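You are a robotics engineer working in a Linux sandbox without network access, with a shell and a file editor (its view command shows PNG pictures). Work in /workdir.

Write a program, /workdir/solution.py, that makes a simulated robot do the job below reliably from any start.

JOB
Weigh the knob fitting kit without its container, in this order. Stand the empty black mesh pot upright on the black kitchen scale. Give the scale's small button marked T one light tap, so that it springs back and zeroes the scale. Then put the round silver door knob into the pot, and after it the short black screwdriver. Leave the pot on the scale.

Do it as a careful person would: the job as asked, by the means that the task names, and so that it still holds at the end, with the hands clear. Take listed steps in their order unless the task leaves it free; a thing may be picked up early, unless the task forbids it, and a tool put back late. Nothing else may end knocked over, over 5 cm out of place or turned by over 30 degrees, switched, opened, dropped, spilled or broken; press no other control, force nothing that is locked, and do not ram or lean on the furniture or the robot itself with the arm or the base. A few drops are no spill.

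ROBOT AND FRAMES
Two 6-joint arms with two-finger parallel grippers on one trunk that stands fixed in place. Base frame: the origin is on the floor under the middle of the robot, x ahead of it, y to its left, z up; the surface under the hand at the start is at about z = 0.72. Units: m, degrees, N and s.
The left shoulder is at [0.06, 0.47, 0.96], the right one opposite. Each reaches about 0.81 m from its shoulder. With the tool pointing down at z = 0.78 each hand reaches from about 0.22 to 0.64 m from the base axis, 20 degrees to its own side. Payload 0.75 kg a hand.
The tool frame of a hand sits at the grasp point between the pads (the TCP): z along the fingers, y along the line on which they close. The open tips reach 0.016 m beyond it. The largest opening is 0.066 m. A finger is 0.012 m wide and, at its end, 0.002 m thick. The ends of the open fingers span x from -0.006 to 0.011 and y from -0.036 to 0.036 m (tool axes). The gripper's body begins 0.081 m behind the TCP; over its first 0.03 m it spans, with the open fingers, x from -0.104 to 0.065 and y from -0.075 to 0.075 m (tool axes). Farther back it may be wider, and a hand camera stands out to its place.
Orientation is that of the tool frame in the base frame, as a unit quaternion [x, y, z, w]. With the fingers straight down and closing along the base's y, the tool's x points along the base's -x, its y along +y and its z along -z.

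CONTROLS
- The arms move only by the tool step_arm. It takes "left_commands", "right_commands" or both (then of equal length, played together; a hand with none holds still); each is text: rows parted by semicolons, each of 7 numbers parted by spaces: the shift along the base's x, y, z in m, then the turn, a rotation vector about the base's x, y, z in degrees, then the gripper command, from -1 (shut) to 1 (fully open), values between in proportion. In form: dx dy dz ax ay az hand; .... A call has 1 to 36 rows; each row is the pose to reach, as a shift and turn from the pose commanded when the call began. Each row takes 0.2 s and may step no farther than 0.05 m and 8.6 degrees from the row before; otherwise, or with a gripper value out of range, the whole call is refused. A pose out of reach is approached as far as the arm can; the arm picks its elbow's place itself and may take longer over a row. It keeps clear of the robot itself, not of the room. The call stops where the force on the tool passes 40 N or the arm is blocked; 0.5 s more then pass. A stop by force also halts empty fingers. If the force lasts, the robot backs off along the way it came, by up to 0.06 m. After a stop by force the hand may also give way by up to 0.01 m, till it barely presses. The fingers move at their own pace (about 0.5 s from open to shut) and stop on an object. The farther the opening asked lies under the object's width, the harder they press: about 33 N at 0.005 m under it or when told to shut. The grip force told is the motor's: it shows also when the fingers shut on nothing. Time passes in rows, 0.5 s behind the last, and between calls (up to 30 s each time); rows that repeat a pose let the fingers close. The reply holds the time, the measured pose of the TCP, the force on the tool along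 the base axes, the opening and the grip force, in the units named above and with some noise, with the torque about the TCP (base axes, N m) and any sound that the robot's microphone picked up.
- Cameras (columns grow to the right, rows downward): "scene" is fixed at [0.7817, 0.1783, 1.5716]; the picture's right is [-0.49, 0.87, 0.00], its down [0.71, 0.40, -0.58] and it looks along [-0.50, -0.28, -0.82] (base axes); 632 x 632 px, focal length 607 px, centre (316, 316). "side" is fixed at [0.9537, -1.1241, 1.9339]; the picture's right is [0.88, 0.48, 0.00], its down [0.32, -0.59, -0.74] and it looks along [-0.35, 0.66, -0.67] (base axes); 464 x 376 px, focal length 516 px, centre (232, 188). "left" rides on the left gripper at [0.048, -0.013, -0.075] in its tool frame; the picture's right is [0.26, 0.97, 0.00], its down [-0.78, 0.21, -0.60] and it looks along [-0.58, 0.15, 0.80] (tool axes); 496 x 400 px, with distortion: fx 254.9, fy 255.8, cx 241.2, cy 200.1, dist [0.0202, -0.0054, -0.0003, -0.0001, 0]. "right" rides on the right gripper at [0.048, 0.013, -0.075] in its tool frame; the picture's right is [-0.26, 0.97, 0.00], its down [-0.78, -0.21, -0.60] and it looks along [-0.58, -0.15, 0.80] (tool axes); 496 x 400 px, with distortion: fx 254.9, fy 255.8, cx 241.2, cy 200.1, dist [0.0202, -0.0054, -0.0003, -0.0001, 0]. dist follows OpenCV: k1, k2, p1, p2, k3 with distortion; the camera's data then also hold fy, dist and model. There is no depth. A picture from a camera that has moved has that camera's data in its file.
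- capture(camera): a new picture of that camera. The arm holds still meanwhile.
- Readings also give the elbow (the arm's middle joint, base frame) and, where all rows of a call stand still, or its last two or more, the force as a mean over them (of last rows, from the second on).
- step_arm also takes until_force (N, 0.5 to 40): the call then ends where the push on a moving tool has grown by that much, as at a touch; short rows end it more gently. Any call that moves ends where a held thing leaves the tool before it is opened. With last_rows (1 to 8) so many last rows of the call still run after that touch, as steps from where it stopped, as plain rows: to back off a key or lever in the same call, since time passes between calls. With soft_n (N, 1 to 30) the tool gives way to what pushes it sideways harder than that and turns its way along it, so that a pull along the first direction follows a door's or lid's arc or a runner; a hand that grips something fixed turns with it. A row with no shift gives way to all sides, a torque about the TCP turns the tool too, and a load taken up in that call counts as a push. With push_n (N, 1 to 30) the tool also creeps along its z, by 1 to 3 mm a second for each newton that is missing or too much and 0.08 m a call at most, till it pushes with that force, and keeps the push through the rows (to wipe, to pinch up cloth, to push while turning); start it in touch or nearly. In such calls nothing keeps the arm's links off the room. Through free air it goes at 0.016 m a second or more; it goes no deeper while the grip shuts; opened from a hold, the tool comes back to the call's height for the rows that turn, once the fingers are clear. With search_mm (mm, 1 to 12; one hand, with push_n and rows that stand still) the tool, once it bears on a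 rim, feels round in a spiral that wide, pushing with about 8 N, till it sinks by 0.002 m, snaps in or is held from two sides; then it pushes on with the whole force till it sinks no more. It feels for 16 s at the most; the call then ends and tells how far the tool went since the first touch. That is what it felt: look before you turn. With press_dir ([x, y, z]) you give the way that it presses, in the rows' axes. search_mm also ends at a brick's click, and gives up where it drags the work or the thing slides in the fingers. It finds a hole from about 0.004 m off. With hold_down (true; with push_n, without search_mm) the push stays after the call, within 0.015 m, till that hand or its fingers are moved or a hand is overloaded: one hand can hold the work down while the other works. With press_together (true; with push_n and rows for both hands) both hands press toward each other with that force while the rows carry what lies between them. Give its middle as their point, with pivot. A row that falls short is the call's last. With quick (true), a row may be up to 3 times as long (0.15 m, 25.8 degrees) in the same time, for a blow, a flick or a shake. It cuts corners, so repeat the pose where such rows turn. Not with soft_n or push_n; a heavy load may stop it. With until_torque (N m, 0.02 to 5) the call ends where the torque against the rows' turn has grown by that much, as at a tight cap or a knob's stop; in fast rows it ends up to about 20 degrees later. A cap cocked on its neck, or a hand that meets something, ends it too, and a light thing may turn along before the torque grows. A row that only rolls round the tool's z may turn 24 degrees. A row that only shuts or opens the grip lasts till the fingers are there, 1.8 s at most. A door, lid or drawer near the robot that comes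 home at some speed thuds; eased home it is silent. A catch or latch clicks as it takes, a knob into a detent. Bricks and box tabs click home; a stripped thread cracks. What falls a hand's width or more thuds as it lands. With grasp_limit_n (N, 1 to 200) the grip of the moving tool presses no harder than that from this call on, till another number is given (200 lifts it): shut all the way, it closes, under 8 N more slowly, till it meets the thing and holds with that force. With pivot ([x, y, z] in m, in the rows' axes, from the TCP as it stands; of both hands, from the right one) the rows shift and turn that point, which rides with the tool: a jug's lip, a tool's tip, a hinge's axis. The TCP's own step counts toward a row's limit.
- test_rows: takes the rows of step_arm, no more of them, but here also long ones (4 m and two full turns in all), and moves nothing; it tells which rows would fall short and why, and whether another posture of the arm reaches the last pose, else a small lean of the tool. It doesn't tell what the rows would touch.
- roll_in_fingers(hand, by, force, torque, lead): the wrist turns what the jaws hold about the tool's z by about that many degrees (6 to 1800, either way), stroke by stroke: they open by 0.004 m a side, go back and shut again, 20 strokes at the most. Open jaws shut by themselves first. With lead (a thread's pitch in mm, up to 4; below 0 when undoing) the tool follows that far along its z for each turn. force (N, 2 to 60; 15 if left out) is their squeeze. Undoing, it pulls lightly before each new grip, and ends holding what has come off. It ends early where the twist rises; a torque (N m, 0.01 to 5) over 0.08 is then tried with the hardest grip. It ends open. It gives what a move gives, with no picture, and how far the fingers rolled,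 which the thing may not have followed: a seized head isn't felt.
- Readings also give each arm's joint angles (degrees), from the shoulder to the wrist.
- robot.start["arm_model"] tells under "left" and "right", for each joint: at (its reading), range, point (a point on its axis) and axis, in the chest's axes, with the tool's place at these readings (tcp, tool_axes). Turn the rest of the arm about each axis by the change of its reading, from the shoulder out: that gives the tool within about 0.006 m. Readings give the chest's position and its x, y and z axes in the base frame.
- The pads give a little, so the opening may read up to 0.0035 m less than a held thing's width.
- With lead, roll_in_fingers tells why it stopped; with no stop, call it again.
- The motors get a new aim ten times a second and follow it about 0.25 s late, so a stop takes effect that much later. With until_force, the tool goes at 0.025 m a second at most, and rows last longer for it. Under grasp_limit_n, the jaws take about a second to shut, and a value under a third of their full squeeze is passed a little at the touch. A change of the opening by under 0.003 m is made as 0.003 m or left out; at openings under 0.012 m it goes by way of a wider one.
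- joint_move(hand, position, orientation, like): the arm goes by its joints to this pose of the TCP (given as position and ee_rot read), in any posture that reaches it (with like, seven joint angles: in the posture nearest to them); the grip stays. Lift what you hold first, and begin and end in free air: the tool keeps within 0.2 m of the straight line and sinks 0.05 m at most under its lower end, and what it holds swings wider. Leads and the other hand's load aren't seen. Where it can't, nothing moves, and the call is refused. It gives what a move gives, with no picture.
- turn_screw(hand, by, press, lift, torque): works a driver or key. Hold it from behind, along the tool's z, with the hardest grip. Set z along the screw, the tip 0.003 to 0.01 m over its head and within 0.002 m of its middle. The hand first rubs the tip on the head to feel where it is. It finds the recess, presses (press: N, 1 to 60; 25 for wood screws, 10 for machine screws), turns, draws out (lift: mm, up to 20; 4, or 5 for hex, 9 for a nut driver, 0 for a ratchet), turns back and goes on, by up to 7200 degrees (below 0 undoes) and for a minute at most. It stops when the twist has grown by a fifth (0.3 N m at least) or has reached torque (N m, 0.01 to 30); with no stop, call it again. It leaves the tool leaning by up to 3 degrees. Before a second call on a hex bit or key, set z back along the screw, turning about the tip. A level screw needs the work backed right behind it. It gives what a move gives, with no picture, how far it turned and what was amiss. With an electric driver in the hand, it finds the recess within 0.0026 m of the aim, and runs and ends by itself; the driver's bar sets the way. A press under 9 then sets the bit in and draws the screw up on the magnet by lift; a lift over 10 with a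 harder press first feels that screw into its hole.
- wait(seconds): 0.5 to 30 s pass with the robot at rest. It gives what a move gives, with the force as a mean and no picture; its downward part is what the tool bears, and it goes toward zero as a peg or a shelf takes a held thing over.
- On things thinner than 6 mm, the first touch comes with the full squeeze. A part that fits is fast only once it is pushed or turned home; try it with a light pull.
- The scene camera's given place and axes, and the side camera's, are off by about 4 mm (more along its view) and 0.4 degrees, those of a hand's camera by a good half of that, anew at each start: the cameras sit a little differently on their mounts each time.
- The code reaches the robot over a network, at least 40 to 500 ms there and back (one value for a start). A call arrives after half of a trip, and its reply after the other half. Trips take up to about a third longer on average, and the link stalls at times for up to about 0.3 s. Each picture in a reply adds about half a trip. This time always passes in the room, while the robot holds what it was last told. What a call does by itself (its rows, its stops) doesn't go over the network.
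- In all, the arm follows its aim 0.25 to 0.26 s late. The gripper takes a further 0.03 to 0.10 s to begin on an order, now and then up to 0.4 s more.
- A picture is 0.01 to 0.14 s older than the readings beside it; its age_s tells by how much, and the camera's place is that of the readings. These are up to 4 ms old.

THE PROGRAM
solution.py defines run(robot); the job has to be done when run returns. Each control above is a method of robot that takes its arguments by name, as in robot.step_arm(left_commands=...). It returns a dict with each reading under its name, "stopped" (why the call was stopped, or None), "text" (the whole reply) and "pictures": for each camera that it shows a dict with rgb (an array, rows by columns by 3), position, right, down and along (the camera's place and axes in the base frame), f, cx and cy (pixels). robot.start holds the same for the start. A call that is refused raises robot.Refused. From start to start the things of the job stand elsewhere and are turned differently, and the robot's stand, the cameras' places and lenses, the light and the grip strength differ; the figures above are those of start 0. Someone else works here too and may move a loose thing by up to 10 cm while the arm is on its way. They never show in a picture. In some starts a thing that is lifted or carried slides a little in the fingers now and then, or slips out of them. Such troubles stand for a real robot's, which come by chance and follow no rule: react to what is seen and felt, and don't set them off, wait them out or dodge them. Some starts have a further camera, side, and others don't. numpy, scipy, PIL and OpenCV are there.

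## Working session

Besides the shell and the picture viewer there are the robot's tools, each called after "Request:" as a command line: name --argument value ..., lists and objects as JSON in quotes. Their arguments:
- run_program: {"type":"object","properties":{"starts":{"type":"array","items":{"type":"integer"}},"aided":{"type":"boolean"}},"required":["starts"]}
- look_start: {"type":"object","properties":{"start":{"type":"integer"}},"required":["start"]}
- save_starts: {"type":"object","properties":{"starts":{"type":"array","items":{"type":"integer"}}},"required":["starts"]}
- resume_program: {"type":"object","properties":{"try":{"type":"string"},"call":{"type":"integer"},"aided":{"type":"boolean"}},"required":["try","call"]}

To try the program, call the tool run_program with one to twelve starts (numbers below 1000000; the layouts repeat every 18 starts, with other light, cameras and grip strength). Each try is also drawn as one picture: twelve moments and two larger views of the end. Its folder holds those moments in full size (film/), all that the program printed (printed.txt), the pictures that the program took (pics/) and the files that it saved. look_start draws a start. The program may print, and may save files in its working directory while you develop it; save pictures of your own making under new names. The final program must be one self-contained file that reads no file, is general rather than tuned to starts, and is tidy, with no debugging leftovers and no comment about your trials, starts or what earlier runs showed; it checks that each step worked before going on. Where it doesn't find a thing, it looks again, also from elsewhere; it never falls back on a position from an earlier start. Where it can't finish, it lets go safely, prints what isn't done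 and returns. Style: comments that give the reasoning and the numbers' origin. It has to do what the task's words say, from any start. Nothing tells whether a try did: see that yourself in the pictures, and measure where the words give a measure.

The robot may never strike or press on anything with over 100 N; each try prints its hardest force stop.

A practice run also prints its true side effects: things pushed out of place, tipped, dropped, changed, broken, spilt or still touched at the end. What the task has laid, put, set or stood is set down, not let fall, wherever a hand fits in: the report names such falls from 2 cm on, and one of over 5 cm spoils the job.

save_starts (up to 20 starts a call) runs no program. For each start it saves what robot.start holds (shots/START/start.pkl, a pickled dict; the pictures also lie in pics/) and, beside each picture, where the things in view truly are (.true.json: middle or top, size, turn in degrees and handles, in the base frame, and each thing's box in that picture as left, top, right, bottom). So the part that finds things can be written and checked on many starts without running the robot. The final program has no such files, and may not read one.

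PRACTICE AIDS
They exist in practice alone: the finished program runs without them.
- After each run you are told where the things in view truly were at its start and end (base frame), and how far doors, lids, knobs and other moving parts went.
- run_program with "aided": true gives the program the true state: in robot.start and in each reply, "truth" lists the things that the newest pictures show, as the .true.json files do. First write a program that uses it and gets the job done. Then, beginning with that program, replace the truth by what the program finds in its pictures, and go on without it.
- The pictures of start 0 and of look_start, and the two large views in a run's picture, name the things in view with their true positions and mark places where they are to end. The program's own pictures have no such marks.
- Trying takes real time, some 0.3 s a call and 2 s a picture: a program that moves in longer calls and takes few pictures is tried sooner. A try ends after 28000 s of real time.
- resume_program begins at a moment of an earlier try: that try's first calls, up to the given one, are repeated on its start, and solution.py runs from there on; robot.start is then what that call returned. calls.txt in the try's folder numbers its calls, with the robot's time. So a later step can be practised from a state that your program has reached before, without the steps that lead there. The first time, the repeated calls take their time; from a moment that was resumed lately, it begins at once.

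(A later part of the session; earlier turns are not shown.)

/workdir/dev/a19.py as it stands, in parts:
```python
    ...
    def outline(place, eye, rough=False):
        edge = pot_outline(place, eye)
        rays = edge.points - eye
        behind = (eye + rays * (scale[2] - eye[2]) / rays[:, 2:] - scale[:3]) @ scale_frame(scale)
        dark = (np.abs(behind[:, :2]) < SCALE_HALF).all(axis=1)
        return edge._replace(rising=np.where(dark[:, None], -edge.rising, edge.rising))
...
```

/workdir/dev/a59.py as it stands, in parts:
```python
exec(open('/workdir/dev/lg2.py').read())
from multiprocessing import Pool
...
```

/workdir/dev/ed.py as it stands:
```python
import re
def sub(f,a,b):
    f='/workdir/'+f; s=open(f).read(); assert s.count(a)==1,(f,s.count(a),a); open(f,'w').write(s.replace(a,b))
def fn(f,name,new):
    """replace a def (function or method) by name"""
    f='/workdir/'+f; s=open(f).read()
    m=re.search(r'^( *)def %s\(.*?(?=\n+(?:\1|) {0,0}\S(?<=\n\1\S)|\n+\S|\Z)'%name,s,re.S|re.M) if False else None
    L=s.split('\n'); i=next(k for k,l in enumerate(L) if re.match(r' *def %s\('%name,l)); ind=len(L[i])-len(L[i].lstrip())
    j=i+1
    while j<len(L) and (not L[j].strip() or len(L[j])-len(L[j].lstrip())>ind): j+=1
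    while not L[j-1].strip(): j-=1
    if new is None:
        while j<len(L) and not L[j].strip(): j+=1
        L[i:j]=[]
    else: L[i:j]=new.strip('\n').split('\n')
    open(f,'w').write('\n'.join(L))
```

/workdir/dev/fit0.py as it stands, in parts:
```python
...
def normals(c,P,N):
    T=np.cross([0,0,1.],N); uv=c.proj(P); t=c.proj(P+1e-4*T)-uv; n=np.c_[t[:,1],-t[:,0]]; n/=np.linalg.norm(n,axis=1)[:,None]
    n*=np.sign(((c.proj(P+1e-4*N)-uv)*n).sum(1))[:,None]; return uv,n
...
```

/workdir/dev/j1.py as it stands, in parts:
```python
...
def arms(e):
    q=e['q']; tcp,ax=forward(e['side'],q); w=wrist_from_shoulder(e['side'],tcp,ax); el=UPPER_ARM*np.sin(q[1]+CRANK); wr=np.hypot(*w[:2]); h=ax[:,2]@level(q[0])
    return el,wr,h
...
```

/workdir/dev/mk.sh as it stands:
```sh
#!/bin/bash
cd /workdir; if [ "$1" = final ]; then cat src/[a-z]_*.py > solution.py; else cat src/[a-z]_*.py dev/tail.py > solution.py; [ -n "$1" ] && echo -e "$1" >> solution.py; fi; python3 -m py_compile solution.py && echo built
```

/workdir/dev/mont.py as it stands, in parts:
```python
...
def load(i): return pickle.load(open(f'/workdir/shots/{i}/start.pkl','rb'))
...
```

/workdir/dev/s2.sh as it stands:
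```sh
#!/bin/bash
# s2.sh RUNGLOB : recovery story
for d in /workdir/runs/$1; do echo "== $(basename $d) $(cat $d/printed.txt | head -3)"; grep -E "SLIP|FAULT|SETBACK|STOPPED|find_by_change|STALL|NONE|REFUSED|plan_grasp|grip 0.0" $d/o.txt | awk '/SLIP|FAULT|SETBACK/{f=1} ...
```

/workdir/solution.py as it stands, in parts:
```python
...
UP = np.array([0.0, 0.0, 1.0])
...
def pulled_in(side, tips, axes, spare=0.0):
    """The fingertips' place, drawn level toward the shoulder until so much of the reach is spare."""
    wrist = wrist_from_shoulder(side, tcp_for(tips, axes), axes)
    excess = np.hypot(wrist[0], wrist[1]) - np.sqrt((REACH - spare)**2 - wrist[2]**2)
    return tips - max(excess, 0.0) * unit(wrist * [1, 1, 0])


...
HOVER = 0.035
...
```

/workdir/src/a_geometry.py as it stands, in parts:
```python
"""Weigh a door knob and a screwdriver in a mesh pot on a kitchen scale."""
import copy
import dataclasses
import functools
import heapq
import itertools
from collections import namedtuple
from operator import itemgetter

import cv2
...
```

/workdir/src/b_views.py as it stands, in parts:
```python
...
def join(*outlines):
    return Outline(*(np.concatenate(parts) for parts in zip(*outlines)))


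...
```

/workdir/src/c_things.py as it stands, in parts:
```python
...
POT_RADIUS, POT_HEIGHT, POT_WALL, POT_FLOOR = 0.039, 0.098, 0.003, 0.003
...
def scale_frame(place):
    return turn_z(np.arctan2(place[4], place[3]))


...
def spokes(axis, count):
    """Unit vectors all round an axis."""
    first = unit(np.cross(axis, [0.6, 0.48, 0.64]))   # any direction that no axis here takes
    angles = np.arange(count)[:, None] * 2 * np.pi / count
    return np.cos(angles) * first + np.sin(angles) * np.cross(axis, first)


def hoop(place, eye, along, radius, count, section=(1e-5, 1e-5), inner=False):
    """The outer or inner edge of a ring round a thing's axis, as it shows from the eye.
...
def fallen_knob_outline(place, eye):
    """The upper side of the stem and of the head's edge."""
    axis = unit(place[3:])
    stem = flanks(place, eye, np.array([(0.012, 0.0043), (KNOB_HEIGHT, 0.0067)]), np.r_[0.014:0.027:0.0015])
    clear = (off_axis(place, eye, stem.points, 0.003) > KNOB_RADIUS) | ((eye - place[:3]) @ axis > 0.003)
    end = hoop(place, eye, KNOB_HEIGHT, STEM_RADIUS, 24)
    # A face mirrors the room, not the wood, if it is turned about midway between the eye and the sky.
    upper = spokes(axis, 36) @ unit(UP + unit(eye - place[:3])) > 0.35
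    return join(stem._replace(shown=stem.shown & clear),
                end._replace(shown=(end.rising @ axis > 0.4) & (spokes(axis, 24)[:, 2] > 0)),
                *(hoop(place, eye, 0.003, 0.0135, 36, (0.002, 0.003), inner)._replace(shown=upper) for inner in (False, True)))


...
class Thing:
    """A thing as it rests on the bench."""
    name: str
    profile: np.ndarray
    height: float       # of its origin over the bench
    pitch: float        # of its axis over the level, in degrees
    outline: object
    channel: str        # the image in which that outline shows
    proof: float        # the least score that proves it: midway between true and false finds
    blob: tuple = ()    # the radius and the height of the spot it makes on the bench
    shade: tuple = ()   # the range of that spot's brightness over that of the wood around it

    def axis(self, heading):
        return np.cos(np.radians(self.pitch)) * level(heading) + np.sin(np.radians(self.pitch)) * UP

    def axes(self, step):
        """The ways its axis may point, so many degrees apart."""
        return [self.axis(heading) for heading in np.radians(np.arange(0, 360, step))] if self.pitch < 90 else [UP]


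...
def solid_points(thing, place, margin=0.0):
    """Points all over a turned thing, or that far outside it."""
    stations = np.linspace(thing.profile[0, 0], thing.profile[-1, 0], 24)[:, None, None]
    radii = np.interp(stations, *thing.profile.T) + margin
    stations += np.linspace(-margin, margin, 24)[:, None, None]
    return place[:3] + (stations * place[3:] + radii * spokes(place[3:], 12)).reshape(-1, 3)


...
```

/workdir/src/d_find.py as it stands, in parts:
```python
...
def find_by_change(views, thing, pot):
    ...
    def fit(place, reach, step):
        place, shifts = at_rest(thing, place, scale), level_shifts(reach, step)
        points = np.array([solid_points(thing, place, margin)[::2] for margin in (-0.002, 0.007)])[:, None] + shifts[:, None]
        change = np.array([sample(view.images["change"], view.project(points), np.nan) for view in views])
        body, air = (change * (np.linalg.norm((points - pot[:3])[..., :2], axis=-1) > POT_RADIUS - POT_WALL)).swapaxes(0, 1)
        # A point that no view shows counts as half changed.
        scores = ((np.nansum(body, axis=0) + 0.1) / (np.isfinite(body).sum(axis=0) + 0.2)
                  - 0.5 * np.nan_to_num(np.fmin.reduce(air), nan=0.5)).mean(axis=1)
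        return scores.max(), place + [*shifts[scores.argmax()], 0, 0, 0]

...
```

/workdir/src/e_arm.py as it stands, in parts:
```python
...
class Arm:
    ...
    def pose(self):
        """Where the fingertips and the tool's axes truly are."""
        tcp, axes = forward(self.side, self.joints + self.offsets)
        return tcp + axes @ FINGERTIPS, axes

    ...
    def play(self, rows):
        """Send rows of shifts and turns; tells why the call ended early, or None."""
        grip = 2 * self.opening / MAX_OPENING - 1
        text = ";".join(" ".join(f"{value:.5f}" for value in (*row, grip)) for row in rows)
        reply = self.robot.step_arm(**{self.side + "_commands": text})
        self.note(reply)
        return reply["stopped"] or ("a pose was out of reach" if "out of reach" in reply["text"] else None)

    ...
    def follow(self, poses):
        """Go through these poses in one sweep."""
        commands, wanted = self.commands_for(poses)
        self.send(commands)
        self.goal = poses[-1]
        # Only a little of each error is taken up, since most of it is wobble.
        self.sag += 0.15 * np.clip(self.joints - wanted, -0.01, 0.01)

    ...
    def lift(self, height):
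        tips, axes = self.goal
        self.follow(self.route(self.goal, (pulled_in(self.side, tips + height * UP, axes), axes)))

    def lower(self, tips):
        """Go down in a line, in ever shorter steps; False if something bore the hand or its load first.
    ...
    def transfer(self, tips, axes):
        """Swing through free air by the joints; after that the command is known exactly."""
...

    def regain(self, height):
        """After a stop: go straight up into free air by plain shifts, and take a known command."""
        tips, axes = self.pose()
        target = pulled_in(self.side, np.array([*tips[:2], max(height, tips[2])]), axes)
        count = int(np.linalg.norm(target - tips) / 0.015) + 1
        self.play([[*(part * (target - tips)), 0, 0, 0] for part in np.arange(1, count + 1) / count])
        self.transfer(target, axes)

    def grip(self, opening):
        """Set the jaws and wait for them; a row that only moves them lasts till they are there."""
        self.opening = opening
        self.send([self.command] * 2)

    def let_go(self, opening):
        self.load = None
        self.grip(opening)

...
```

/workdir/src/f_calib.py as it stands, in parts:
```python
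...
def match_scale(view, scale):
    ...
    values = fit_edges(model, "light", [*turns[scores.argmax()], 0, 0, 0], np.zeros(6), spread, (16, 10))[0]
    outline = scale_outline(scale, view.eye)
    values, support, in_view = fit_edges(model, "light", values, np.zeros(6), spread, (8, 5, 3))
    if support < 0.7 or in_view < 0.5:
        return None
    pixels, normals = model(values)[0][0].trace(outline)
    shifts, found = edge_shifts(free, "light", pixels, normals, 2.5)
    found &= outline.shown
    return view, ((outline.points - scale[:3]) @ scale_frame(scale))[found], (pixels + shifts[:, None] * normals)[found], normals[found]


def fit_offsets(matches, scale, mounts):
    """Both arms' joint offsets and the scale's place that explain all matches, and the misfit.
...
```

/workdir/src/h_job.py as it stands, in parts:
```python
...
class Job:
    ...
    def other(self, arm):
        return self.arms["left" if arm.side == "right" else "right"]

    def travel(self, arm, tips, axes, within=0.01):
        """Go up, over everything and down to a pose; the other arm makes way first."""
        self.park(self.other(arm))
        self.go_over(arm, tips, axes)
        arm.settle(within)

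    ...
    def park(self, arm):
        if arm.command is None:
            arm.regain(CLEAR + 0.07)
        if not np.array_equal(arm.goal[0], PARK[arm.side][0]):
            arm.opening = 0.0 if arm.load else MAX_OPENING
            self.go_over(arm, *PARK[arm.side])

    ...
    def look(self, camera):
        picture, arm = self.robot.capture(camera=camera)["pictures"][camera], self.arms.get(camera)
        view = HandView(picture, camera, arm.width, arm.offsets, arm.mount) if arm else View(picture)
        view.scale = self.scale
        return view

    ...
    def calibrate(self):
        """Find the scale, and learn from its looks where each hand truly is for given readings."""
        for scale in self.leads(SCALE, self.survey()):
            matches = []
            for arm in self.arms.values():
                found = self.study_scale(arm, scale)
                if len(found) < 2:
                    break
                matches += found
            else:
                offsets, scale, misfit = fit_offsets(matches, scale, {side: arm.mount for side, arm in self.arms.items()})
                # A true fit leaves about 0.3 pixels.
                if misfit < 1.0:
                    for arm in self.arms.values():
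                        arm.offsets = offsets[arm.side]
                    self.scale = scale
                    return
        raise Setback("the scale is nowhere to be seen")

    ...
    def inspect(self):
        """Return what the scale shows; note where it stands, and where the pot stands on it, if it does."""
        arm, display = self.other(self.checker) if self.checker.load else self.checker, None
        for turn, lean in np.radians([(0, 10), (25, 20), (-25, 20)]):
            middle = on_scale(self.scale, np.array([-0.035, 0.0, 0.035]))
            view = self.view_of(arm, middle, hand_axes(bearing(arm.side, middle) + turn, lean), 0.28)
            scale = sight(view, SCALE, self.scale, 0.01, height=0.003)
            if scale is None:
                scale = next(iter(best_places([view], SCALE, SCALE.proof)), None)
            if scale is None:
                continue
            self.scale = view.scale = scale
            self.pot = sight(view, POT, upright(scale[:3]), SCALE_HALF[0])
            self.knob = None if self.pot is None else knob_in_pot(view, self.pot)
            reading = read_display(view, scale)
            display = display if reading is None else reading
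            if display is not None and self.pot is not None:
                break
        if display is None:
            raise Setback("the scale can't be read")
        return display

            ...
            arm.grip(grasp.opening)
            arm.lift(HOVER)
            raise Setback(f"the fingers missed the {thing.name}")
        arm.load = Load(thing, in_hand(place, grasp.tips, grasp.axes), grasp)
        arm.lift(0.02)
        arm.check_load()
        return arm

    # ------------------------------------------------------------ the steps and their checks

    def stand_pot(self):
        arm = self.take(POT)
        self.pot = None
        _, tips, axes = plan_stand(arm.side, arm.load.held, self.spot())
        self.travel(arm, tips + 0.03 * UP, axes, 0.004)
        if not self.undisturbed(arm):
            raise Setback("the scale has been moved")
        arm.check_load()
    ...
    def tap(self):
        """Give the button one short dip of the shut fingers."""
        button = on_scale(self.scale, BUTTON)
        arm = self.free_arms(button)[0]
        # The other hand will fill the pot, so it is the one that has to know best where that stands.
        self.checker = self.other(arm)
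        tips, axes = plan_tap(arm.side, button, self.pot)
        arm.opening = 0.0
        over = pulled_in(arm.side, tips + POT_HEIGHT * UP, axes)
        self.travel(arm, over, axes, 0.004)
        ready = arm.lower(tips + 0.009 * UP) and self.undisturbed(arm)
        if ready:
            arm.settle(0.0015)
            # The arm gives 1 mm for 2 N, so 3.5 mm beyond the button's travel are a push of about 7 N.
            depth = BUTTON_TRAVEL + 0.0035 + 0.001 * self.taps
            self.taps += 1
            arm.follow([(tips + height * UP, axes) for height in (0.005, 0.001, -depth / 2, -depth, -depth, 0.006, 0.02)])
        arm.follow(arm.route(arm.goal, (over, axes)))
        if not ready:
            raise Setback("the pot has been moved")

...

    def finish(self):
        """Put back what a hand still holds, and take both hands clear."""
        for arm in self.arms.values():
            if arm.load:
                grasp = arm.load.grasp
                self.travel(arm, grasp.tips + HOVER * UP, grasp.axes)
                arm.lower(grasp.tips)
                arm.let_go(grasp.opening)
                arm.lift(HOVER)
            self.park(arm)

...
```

```bash
cd /workdir && dev/s2.sh '034_*' | grep -v plan_grasp | head -60
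```

```text
== 034_start1060 
 43 96.8 SLIP pot row 10 of 19
 44 101.5 SETBACK the pot slipped out of the hand
 48 108.7 sight NONE pot s0.11 v0.73 [ -8. 267.7 17.9] a0 tilt0 [inspect] (0.5s)
 50 113.6 sight NONE pot s0.10 v1.00 [-33.9 244.9 17.7] a0 tilt0 [inspect] (0.5s)
 52 120.1 sight NONE pot s-0.07 v0.76 [59.4 66.4 17.5] a0 tilt0 [inspect] 
 69 153.8 grip 0.0 -> 4.2 
113 236.8 grip 0.0 -> 14.4 
145 294.2 grip 0.0 -> 33.4 
== 034_start1061 
 42 85.3 SLIP pot row 9 of 20
 43 90.0 SETBACK the pot slipped out of the hand
 47 96.9 sight NONE pot s0.02 v0.70 [128.1 79.9 18. ] a0 tilt0 [inspect] (0.5s)
 49 101.3 sight NONE pot s0.06 v0.56 [-39.2 314.1 18.4] a0 tilt0 [inspect] (0.5s)
 51 107.5 sight NONE pot s0.21 v0.60 [ 33.2 274.2 17.2] a0 tilt0 [inspect] 
 67 135.8 grip 0.0 -> 2.2 
 76 147.0 lower STALL 
115 216.4 grip 0.0 -> 14.4 
147 269.5 grip 0.0 -> 34.2 
== 034_start1062 
 42 83.7 SLIP pot row 7 of 16
 43 87.5 SETBACK the pot slipped out of the hand
 47 94.6 sight NONE pot s0.13 v0.78 [-15.6 267.9 17.3] a0 tilt0 [inspect] (0.5s)
 49 98.9 sight NONE pot s0.04 v0.75 [65.8 67.3 18.4] a0 tilt0 [inspect] (0.5s)
 51 105.1 sight NONE pot s-0.06 v0.57 [53.1 43. 17.5] a0 tilt0 [inspect] 
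 67 133.1 grip 0.0 -> 2.1 
112 211.7 grip 0.0 -> 14.3 
113 213.7 STOPPED take<put_in stopped in row 2 (left hand): the held thing left the tool; the commanded pose i
113 213.7 SETBACK the left arm stopped in row 2 (left hand): the held thing left the tool; the commanded pose 
114 215.0 STOPPED stopped in row 1 (left hand): the held thing left the tool; the commanded pose is now the me
122 227.7 find_by_change 4 views None None (0.6s)
133 252.2 grip 0.0 -> 14.0 
164 303.4 grip 0.0 -> 32.9 
== 034_start1063 
 43 89.8 SLIP pot row 15 of 21
 44 95.0 SETBACK the pot slipped out of the hand
 80 164.6 grip 0.0 -> 14.4 
113 221.4 grip 0.0 -> 34.8 
== 034_start1064 
 49 92.3 SLIP pot row 11 of 19
 50 96.7 SETBACK the pot slipped out of the hand
 54 103.5 sight NONE pot s0.11 v0.77 [ 45.5 227.3 7.5] a0 tilt20 [inspect] (0.5s)
 56 107.7 sight NONE pot s0.05 v0.72 [133.1 33.1 7.3] a0 tilt20 [inspect] (0.5s)
 58 113.9 sight NONE pot s-0.08 v0.74 [125.8 40.1 8.3] a0 tilt20 [inspect] 
 74 140.6 grip 0.0 -> 7.3 
 83 149.8 lower STALL 
119 215.0 grip 0.0 -> 14.2 
142 252.2 sight NONE screwdriver s0.79 v0.68 [-0.9 0.7 0. ] a1 tilt0 [close_in] 
153 269.7 grip 0.0 -> 34.7 
== 034_start1065 
 43 84.5 SLIP pot row 10 of 23
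 44 89.7 SETBACK the pot slipped out of the hand
 48 96.4 sight NONE pot s0.01 v0.61 [77.1 19.7 18.1] a0 tilt0 [inspect] (0.5s)
 50 100.6 sight NONE pot s0.03 v0.56 [96.4 85.6 18.7] a0 tilt0 [inspect] (0.5s)
 52 106.4 sight NONE pot s0.24 v0.60 [-10.7 210.7 17.4] a0 tilt0 [inspect] (0.5s)
 68 133.6 grip 0.0 -> 4.1 
113 208.3 grip 0.0 -> 14.5 
145 259.2 grip 0.0 -> 33.4 
```

```bash
cd /workdir && grep -h "plan_drop" runs/03[0-4]_*/o.txt | awk '{k=($5=="None")?"knob":"sd"; for(i=1;i<=NF;i++) if($i=="fall") print k,$(i+1)}' | sort | uniq -c | sort -k2,2 -k3,3n | awk '{printf "%s:%s x%s, ",$2,$3,$1}'; echo; cat dev/o.sh; dev/o.sh 034_start1063 0 200 | cut -c1-120 | tail -120
```

```text
knob:28 x2, knob:29 x1, knob:39 x2, knob:41 x1, knob:43 x3, knob:44 x1, knob:45 x10, knob:46 x5, knob:47 x4, knob:48 x2, knob:49 x1, knob:50 x1, knob:51 x4, knob:53 x7, knob:54 x1, knob:58 x1, knob:59 x1, knob:63 x2, sd:28 x29, sd:29 x3, sd:30 x2, sd:31 x1, sd:34 x2, sd:35 x2, sd:45 x1, 
#!/bin/bash
# o.sh RUN [from_call] [to_call]: log without plain moves
awk -v a=${2:-0} -v b=${3:-9999} '$1>=a && $1<=b' /workdir/runs/$1/o.txt | grep -v " follow " | sed 's/  */ /g' | cut -c1-${W:-150}
 9 21.6 pic 0 scene survey<calibrate
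 10 21.6 pic 1 side survey<calibrate
 11 21.6 pic 2 left survey<calibrate
 12 21.6 pic 3 right survey<calibrate
 12 21.6 search scale s1.00 [-1.1 8.4 -0. ] a0 tilt0 | s0.48 [-0.8 8.5 -0. ] a180 tilt0 | s0.27 [ 8.8 -1.3 0. ] a90 tilt
 12 21.6 search scale s1.00 [-2.3 7. -0. ] a0 tilt0 | s0.61 [-2.2 6.9 -0.1] a180 tilt0 | s0.43 [ 22.4 -17.5 -0. ] a90 ti
 13 30.0 grip 66.0 -> 65.9 miss [-1.1 1.8 -0.3] 
 14 30.0 pic 4 left study_scale<calibrate
 16 36.5 pic 5 left study_scale<calibrate
 18 40.9 pic 6 left study_scale<calibrate
 18 40.9 fit_mount [-1.2 2.5 -0.1] 0.79 
 19 42.7 grip 66.0 -> 65.9 miss [-0.4 -1.3 0.5] 
 20 42.7 pic 7 right study_scale<calibrate
 23 55.5 pic 8 right study_scale<calibrate
 25 59.9 pic 9 right study_scale<calibrate
 25 59.9 fit_mount [-5.3 -1.3 3.6] 0.81 
 25 59.9 fit_offsets [-0.7 0.1 0.1 3.2 2. -2.7] [ 0.4 -0.1 0.6 0.7 -1.2 -0.2] [-5.2 5.3 -0. ] misfit 0.37 
 27 67.1 pic 10 scene survey<take<stand_pot
 28 67.1 pic 11 side survey<take<stand_pot
 29 67.1 pic 12 left survey<take<stand_pot
 30 67.1 pic 13 right survey<take<stand_pot
 30 67.1 search pot s0.98 [ 3.5 3.8 -0. ] a0 tilt0 | s0.14 [-162.1 274.8 0. ] a0 tilt0 | s0.13 [-160.8 624.6 0. ] a0 til
 30 67.1 search pot s0.68 [3.6 1.1 0. ] a0 tilt0 | s0.36 [225.7 653.4 0. ] a0 tilt0 | s0.19 [-194.5 3. 0. ] a0 tilt0 (1.
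 32 76.5 pic 14 right close_in<take<stand_pot
 32 76.5 sight pot s0.85 v1.00 [ 1.8 -0.6 0.3] a0 tilt0 [close_in] 
 32 76.5 plan_pinch lean 20 width 3.0 
 34 80.4 pic 15 right close_in<take<stand_pot
 34 80.4 sight pot s0.59 v0.49 [ 1.8 -1.7 -1.2] a0 tilt0 [close_in] 
 41 88.7 grip 0.0 -> 2.2 miss [0.4 1. 0.4] 
 43 89.8 SLIP pot row 15 of 21
 44 95.0 pic 16 left undisturbed<stand_pot
 44 95.0 sight scale s1.00 v0.87 [ 1.8 1.4 -0.1] a1 tilt0 [undisturbed] 
 44 95.0 SETBACK the pot slipped out of the hand
 48 102.4 pic 17 right inspect<pot_stands
 48 102.4 sight scale s0.99 v0.91 [ 0.6 -0.1 -0.5] a1 tilt0 [inspect] 
 48 102.4 sight pot s0.71 v1.00 [ 1.4 1. -0.6] a0 tilt0 [inspect] 
 48 102.4 knob_in_pot none 
 48 102.4 shows_zero False width 48.0 
 58 115.8 pic 18 left undisturbed<tap
 58 115.8 sight scale s1.00 v0.96 [ 1.8 2.3 -0.1] a1 tilt0 [undisturbed] 
 58 115.8 sight pot s0.68 v1.00 [ 2.2 4.1 -0.3] a0 tilt0 [undisturbed] 
 59 118.8 SOUND tap click
 64 136.4 pic 19 left inspect<weigh<zeroed
 64 136.4 sight scale s0.92 v0.93 [-1. -0.2 -0.5] a1 tilt0 [inspect] 
 64 136.4 sight pot s0.71 v1.00 [-0.1 0.3 -0.6] a0 tilt0 [inspect] 
 64 136.4 knob_in_pot none 
 64 136.4 shows_zero True width 29.0 
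 66 143.4 pic 20 scene survey<take<put_in
 67 143.4 pic 21 side survey<take<put_in
 68 143.4 pic 22 left survey<take<put_in
 69 143.4 pic 23 right survey<take<put_in
 69 143.4 search knob s0.93 [2.9 1. 0. ] a0 tilt0 | s0.24 [-46.1 184.3 0. ] a0 tilt0 | s0.16 [240.6 -42.5 0. ] a0 tilt0 
 69 143.4 search knob s0.88 [0.6 1.8 0. ] a0 tilt0 | s0.28 [287. 269.3 0. ] a0 tilt0 | s0.21 [298.2 182.8 0. ] a0 tilt0 
 71 152.2 pic 24 left close_in<take<put_in
 71 152.2 sight knob s0.90 v1.00 [-2.8 -0.7 0.5] a0 tilt0 [close_in] 
 71 152.2 plan_grasp lean 0 width 15.8 (0.6s)
 73 156.7 pic 25 left close_in<take<put_in
 73 156.7 sight knob s0.94 v1.00 [-3.6 -0.3 2.2] a0 tilt0 [close_in] 
 80 164.6 grip 0.0 -> 14.4 miss [ 0.1 0.6 -1.1] 
 81 165.8 plan_drop tip-knob None lean 18 fall 39 
 84 172.2 pic 26 right undisturbed<put_in
 84 172.2 sight scale s0.99 v0.81 [ 1. -17.3 -1.1] a0 tilt0 [undisturbed] 
 84 172.2 sight pot s0.59 v0.99 [ -3.7 -17.3 -1.4] a0 tilt0 [undisturbed] 
 93 181.0 pic 27 right undisturbed<put_in
 93 181.0 sight scale s0.99 v0.75 [ 1.1 -17.1 -1.1] a0 tilt0 [undisturbed] 
 93 181.0 sight pot s0.60 v0.51 [ 2. 1.2 -1.3] a0 tilt0 [undisturbed] 
 94 183.0 grip 19.4 -> 17.0 miss [-1.5 1.4 -6.6] 
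 97 187.8 pic 28 left inspect<weigh<is_in
 97 187.8 sight scale s0.92 v0.94 [-0.9 -0.1 0. ] a1 tilt0 [inspect] 
 97 187.8 sight pot s0.74 v1.00 [-0. -0.1 -0.1] a0 tilt0 [inspect] 
 97 187.8 knob_in_pot [ 13. -13. 3.] 
 97 187.8 same_reading False 
 99 194.9 pic 29 scene survey<take<put_in
100 194.9 pic 30 side survey<take<put_in
101 194.9 pic 31 left survey<take<put_in
102 194.9 pic 32 right survey<take<put_in
102 194.9 search screwdriver s0.85 [5.7 3.2 0. ] a0 tilt0 | s0.43 [7.1 3.3 0. ] a160 tilt0 | s0.27 [-164.9 265.6 0. ] a1
102 194.9 search screwdriver s0.70 [1.2 0.1 0. ] a0 tilt0 | s0.54 [7. 2.1 0. ] a19 tilt0 | s0.53 [6.7 1.6 0. ] a154 tilt
104 205.6 pic 33 left close_in<take<put_in
104 205.6 sight screwdriver s0.80 v1.00 [-2.4 -1. 0.5] a1 tilt0 [close_in] 
104 205.6 plan_grasp lean 16 width 34.3 
106 213.2 pic 34 left close_in<take<put_in
106 213.2 sight screwdriver s0.77 v1.00 [-2.8 -2.1 0.6] a1 tilt0 [close_in] 
113 221.4 grip 0.0 -> 34.8 miss [-0.3 -0.3 -1.1] 
114 222.6 plan_drop tip-knob [-21.4 11.6] lean 57 fall 28 
117 235.0 pic 35 right undisturbed<put_in
117 235.0 sight scale s0.98 v0.82 [ 1.2 -19.1 -0.1] a0 tilt0 [undisturbed] 
117 235.0 sight pot s0.64 v0.99 [ -1.8 -17.3 -1. ] a0 tilt0 [undisturbed] 
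126 243.9 pic 36 right undisturbed<put_in
126 243.9 sight scale s0.98 v0.78 [ 1.1 -17.9 -0.6] a0 tilt0 [undisturbed] 
126 243.9 sight pot s0.59 v0.57 [ 1.3 -0.5 -0.2] a0 tilt0 [undisturbed] 
127 246.4 grip 38.7 -> 38.9 miss [ 0.1 -1. -0.2] 
130 254.9 pic 37 left inspect<weigh<is_in
130 254.9 sight scale s0.92 v0.93 [-0.8 -0.4 -0.2] a1 tilt0 [inspect] 
130 254.9 sight pot s0.70 v1.00 [-1. 0.5 0.1] a0 tilt0 [inspect] (0.5s)
130 254.9 knob_in_pot none 
130 254.9 same_reading False 
```

```bash
cd /workdir && for d in runs/02[1-5]_* runs/03[0-4]_*; do grep -E "plan_grasp|plan_drop tip-knob None|grip 0.0" $d/o.txt | grep -B2 "tip-knob None" | tail -3 | awk -v d=$d '{if($3=="plan_grasp")g=$5; if($3=="grip")w=$6; if($3=="plan_drop")print substr(d,6),"g"g,"w"w,"l"$7,"f"$9}'; done | sort -t f -k2,2n | awk '{print}' | tail -32 | paste - - 
```

```text
030_start1041 g24 w14.3 l30 f47	031_start1050 g24 w14.0 l30 f47
031_start1052 g24 w14.2 l30 f47	021_start1021 g18 w13.2 l30 f48
021_start31 g18 w14.1 l30 f48	021_start1010 g18 w13.9 l36 f50
031_start1046 g18 w13.9 l36 f50	021_start1024 g24 w14.2 l36 f51
024_start5 g24 w13.8 l36 f51	025_start38 g24 w14.3 l36 f51
030_start1042 g24 w14.2 l36 f51	032_start1058 g24 w13.3 l27 f51
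034_start1060 g24 w14.4 l36 f51	021_start1035 g30 w13.8 l39 f53
024_start2 g18 w14.3 l36 f53	025_start36 g30 w13.6 l39 f53
031_start1053 g30 w14.6 l39 f53	032_start1056 g30 w13.8 l30 f53
033_start1059 g30 w13.6 l30 f53	034_start1062 g30 w14.0 l39 f53
034_start1064 g18 w14.2 l36 f53	030_start1044 g24 w14.3 l39 f54
022_start9 g36 w14.5 l42 f55	023_start9 g36 w13.9 l42 f55
025_start41 g w14.1 l42 f56	025_start41 g w14.1 l42 f56
023_start1033 g17 w28.8 l27 f58	030_start1045 g8 w29.7 l27 f58
033_start1054 g24 w26.4 l30 f59	023_start4 g8 w29.4 l33 f62
031_start1048 g8 w30.0 l27 f63	031_start1049 g8 w29.4 l39 f63
```

```bash
cd /workdir && cat > /tmp/e.py <<'EOF'
import sys; sys.path.insert(0,'/workdir/dev')
from ed import *
fn('src/e_arm.py','regain','''
    def regain(self, height):
        """After a stop: go straight up into free air by plain shifts, and take a known command."""
        # The loss of a load may stop a second call as well.
        for _ in range(3):
            tips, axes = self.pose()
            target = pulled_in(self.side, np.array([*tips[:2], max(height, tips[2])]), axes)
            count = int(np.linalg.norm(target - tips) / 0.015) + 1
            if not self.play([[*(part * (target - tips)), 0, 0, 0] for part in np.arange(1, count + 1) / count]):
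                break
        self.transfer(target, axes)
''')
fn('src/h_job.py','finish','''
    def finish(self):
        """Put back what a hand still holds, and take both hands clear."""
        for arm in self.arms.values():
            if arm.load:
                self.put_back(arm)
            self.park(arm)
''')
sub('src/h_job.py','''    # ------------------------------------------------------------ the steps and their checks
''','''    def put_back(self, arm):
        """Set a load down where it was taken."""
        grasp = arm.load.grasp
        self.travel(arm, grasp.tips + HOVER * UP, grasp.axes)
        arm.lower(grasp.tips)
        arm.let_go(grasp.opening)
        arm.lift(HOVER)

    # ------------------------------------------------------------ the steps and their checks
''')
sub('src/h_job.py','''        arm, display = self.other(self.checker) if self.checker.load else self.checker, None
''','''        # It takes an empty hand to look.
        if all(arm.load for arm in self.arms.values()):
            self.put_back(self.checker)
        arm, display = self.other(self.checker) if self.checker.load else self.checker, None
''')
EOF
python3 /tmp/e.py; dev/mk.sh final; awk 'length>120{print FILENAME":"FNR": "length}' src/*.py; python3 -m pyflakes solution.py 2>&1 | head; python3 -m pycodestyle --max-line-length=120 solution.py 2>&1 | head -3; python3 - <<'EOF'
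import ast,re
s=open('/workdir/solution.py').read(); t=ast.parse(s)
names=set()
for n in ast.walk(t):
    if isinstance(n,(ast.FunctionDef,ast.ClassDef)): names.add(n.name)
    if isinstance(n,ast.Name) and isinstance(n.ctx,ast.Store): names.add(n.id)
    if isinstance(n,ast.alias): names.add(n.asname or n.name)
    if isinstance(n,ast.arg): names.add(n.arg)
    if isinstance(n,ast.Attribute) and isinstance(n.ctx,ast.Store): names.add(n.attr)
print([n for n in names if len(re.findall(r'\b%s\b'%re.escape(n),s))<2])
for f in ast.walk(t):
    if isinstance(f,ast.FunctionDef):
        loads={n.id for n in ast.walk(f) if isinstance(n,ast.Name) and isinstance(n.ctx,ast.Load)}
        st={n.id for n in ast.walk(f) if isinstance(n,ast.Name) and isinstance(n.ctx,ast.Store)}|{a.arg for a in f.args.args}
        u=st-loads-{'_','self'}
        if u: print(f.name,u)
EOF
```

```text
built
src/c_things.py:149: 127
src/d_find.py:166: 125
src/d_find.py:168: 124
src/f_calib.py:60: 136
src/h_job.py:147: 122
src/h_job.py:364: 122
python3.13: No module named pyflakes
python3.13: No module named pycodestyle
[]
pot_outline {'rough'}
knob_outline {'rough'}
driver_outline {'rough'}
```

```bash
cd /workdir && cat > /tmp/e.py <<'EOF'
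import sys; sys.path.insert(0,'/workdir/dev')
from ed import *
sub('src/c_things.py','''    return join(stem._replace(shown=stem.shown & clear),
                end._replace(shown=(end.rising @ axis > 0.4) & (spokes(axis, 24)[:, 2] > 0)),
                *(hoop(place, eye, 0.003, 0.0135, 36, (0.002, 0.003), inner)._replace(shown=upper) for inner in (False, True)))
''','''    head = [hoop(place, eye, 0.003, 0.0135, 36, (0.002, 0.003), inner)._replace(shown=upper) for inner in (False, True)]
    return join(stem._replace(shown=stem.shown & clear),
                end._replace(shown=(end.rising @ axis > 0.4) & (spokes(axis, 24)[:, 2] > 0)), *head)
''')
sub('src/d_find.py','''        points = np.array([solid_points(thing, place, margin)[::2] for margin in (-0.002, 0.007)])[:, None] + shifts[:, None]
''','''        # One shell of points lies just inside the body, the other in the air round it.
        shells = np.array([solid_points(thing, place, margin)[::2] for margin in (-0.002, 0.007)])
        points = shells[:, None] + shifts[:, None]
''')
sub('src/d_find.py','''        body, air = (change * (np.linalg.norm((points - pot[:3])[..., :2], axis=-1) > POT_RADIUS - POT_WALL)).swapaxes(0, 1)
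''','''        outside_pot = np.linalg.norm((points - pot[:3])[..., :2], axis=-1) > POT_RADIUS - POT_WALL
        body, air = (change * outside_pot).swapaxes(0, 1)
''')
sub('src/f_calib.py','''    return view, ((outline.points - scale[:3]) @ scale_frame(scale))[found], (pixels + shifts[:, None] * normals)[found], normals[found]
''','''    points = (outline.points - scale[:3]) @ scale_frame(scale)
    return view, points[found], (pixels + shifts[:, None] * normals)[found], normals[found]
''')
sub('src/h_job.py','''                offsets, scale, misfit = fit_offsets(matches, scale, {side: arm.mount for side, arm in self.arms.items()})
''','''                mounts = {side: arm.mount for side, arm in self.arms.items()}
                offsets, scale, misfit = fit_offsets(matches, scale, mounts)
''')
sub('src/h_job.py','''            arm.follow([(tips + height * UP, axes) for height in (0.005, 0.001, -depth / 2, -depth, -depth, 0.006, 0.02)])
''','''            # Down and up again in one call, so that the button isn't held while the network lags.
            heights = (0.005, 0.001, -depth / 2, -depth, -depth, 0.006, 0.02)
            arm.follow([(tips + height * UP, axes) for height in heights])
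''')
sub('src/c_things.py','''    outline: object
''','''    outline: object     # gives its edges from (place, eye, whether for a rough search)
''')
sub('src/a_geometry.py','''"""Weigh a door knob and a screwdriver in a mesh pot on a kitchen scale."""
''','''"""Weigh a door knob and a screwdriver in a mesh pot on a kitchen scale.

The hands lie millimetres and degrees from where they are read, which is too much for an 18 mm
button and a 78 mm pot. So each arm is first calibrated on the scale, with its own camera.
Things are found by fitting their outlines to the pictures, first from afar and then from the
hand that takes them. Each step is checked on the scale's display, and repeated if it failed.
Lengths are in metres and angles in radians, unless said otherwise.
"""
''')
EOF
python3 /tmp/e.py; awk 'length>120{print FILENAME":"FNR": "length}' src/*.py; dev/mk.sh; cp -r src old/src9
```

```text
built
```

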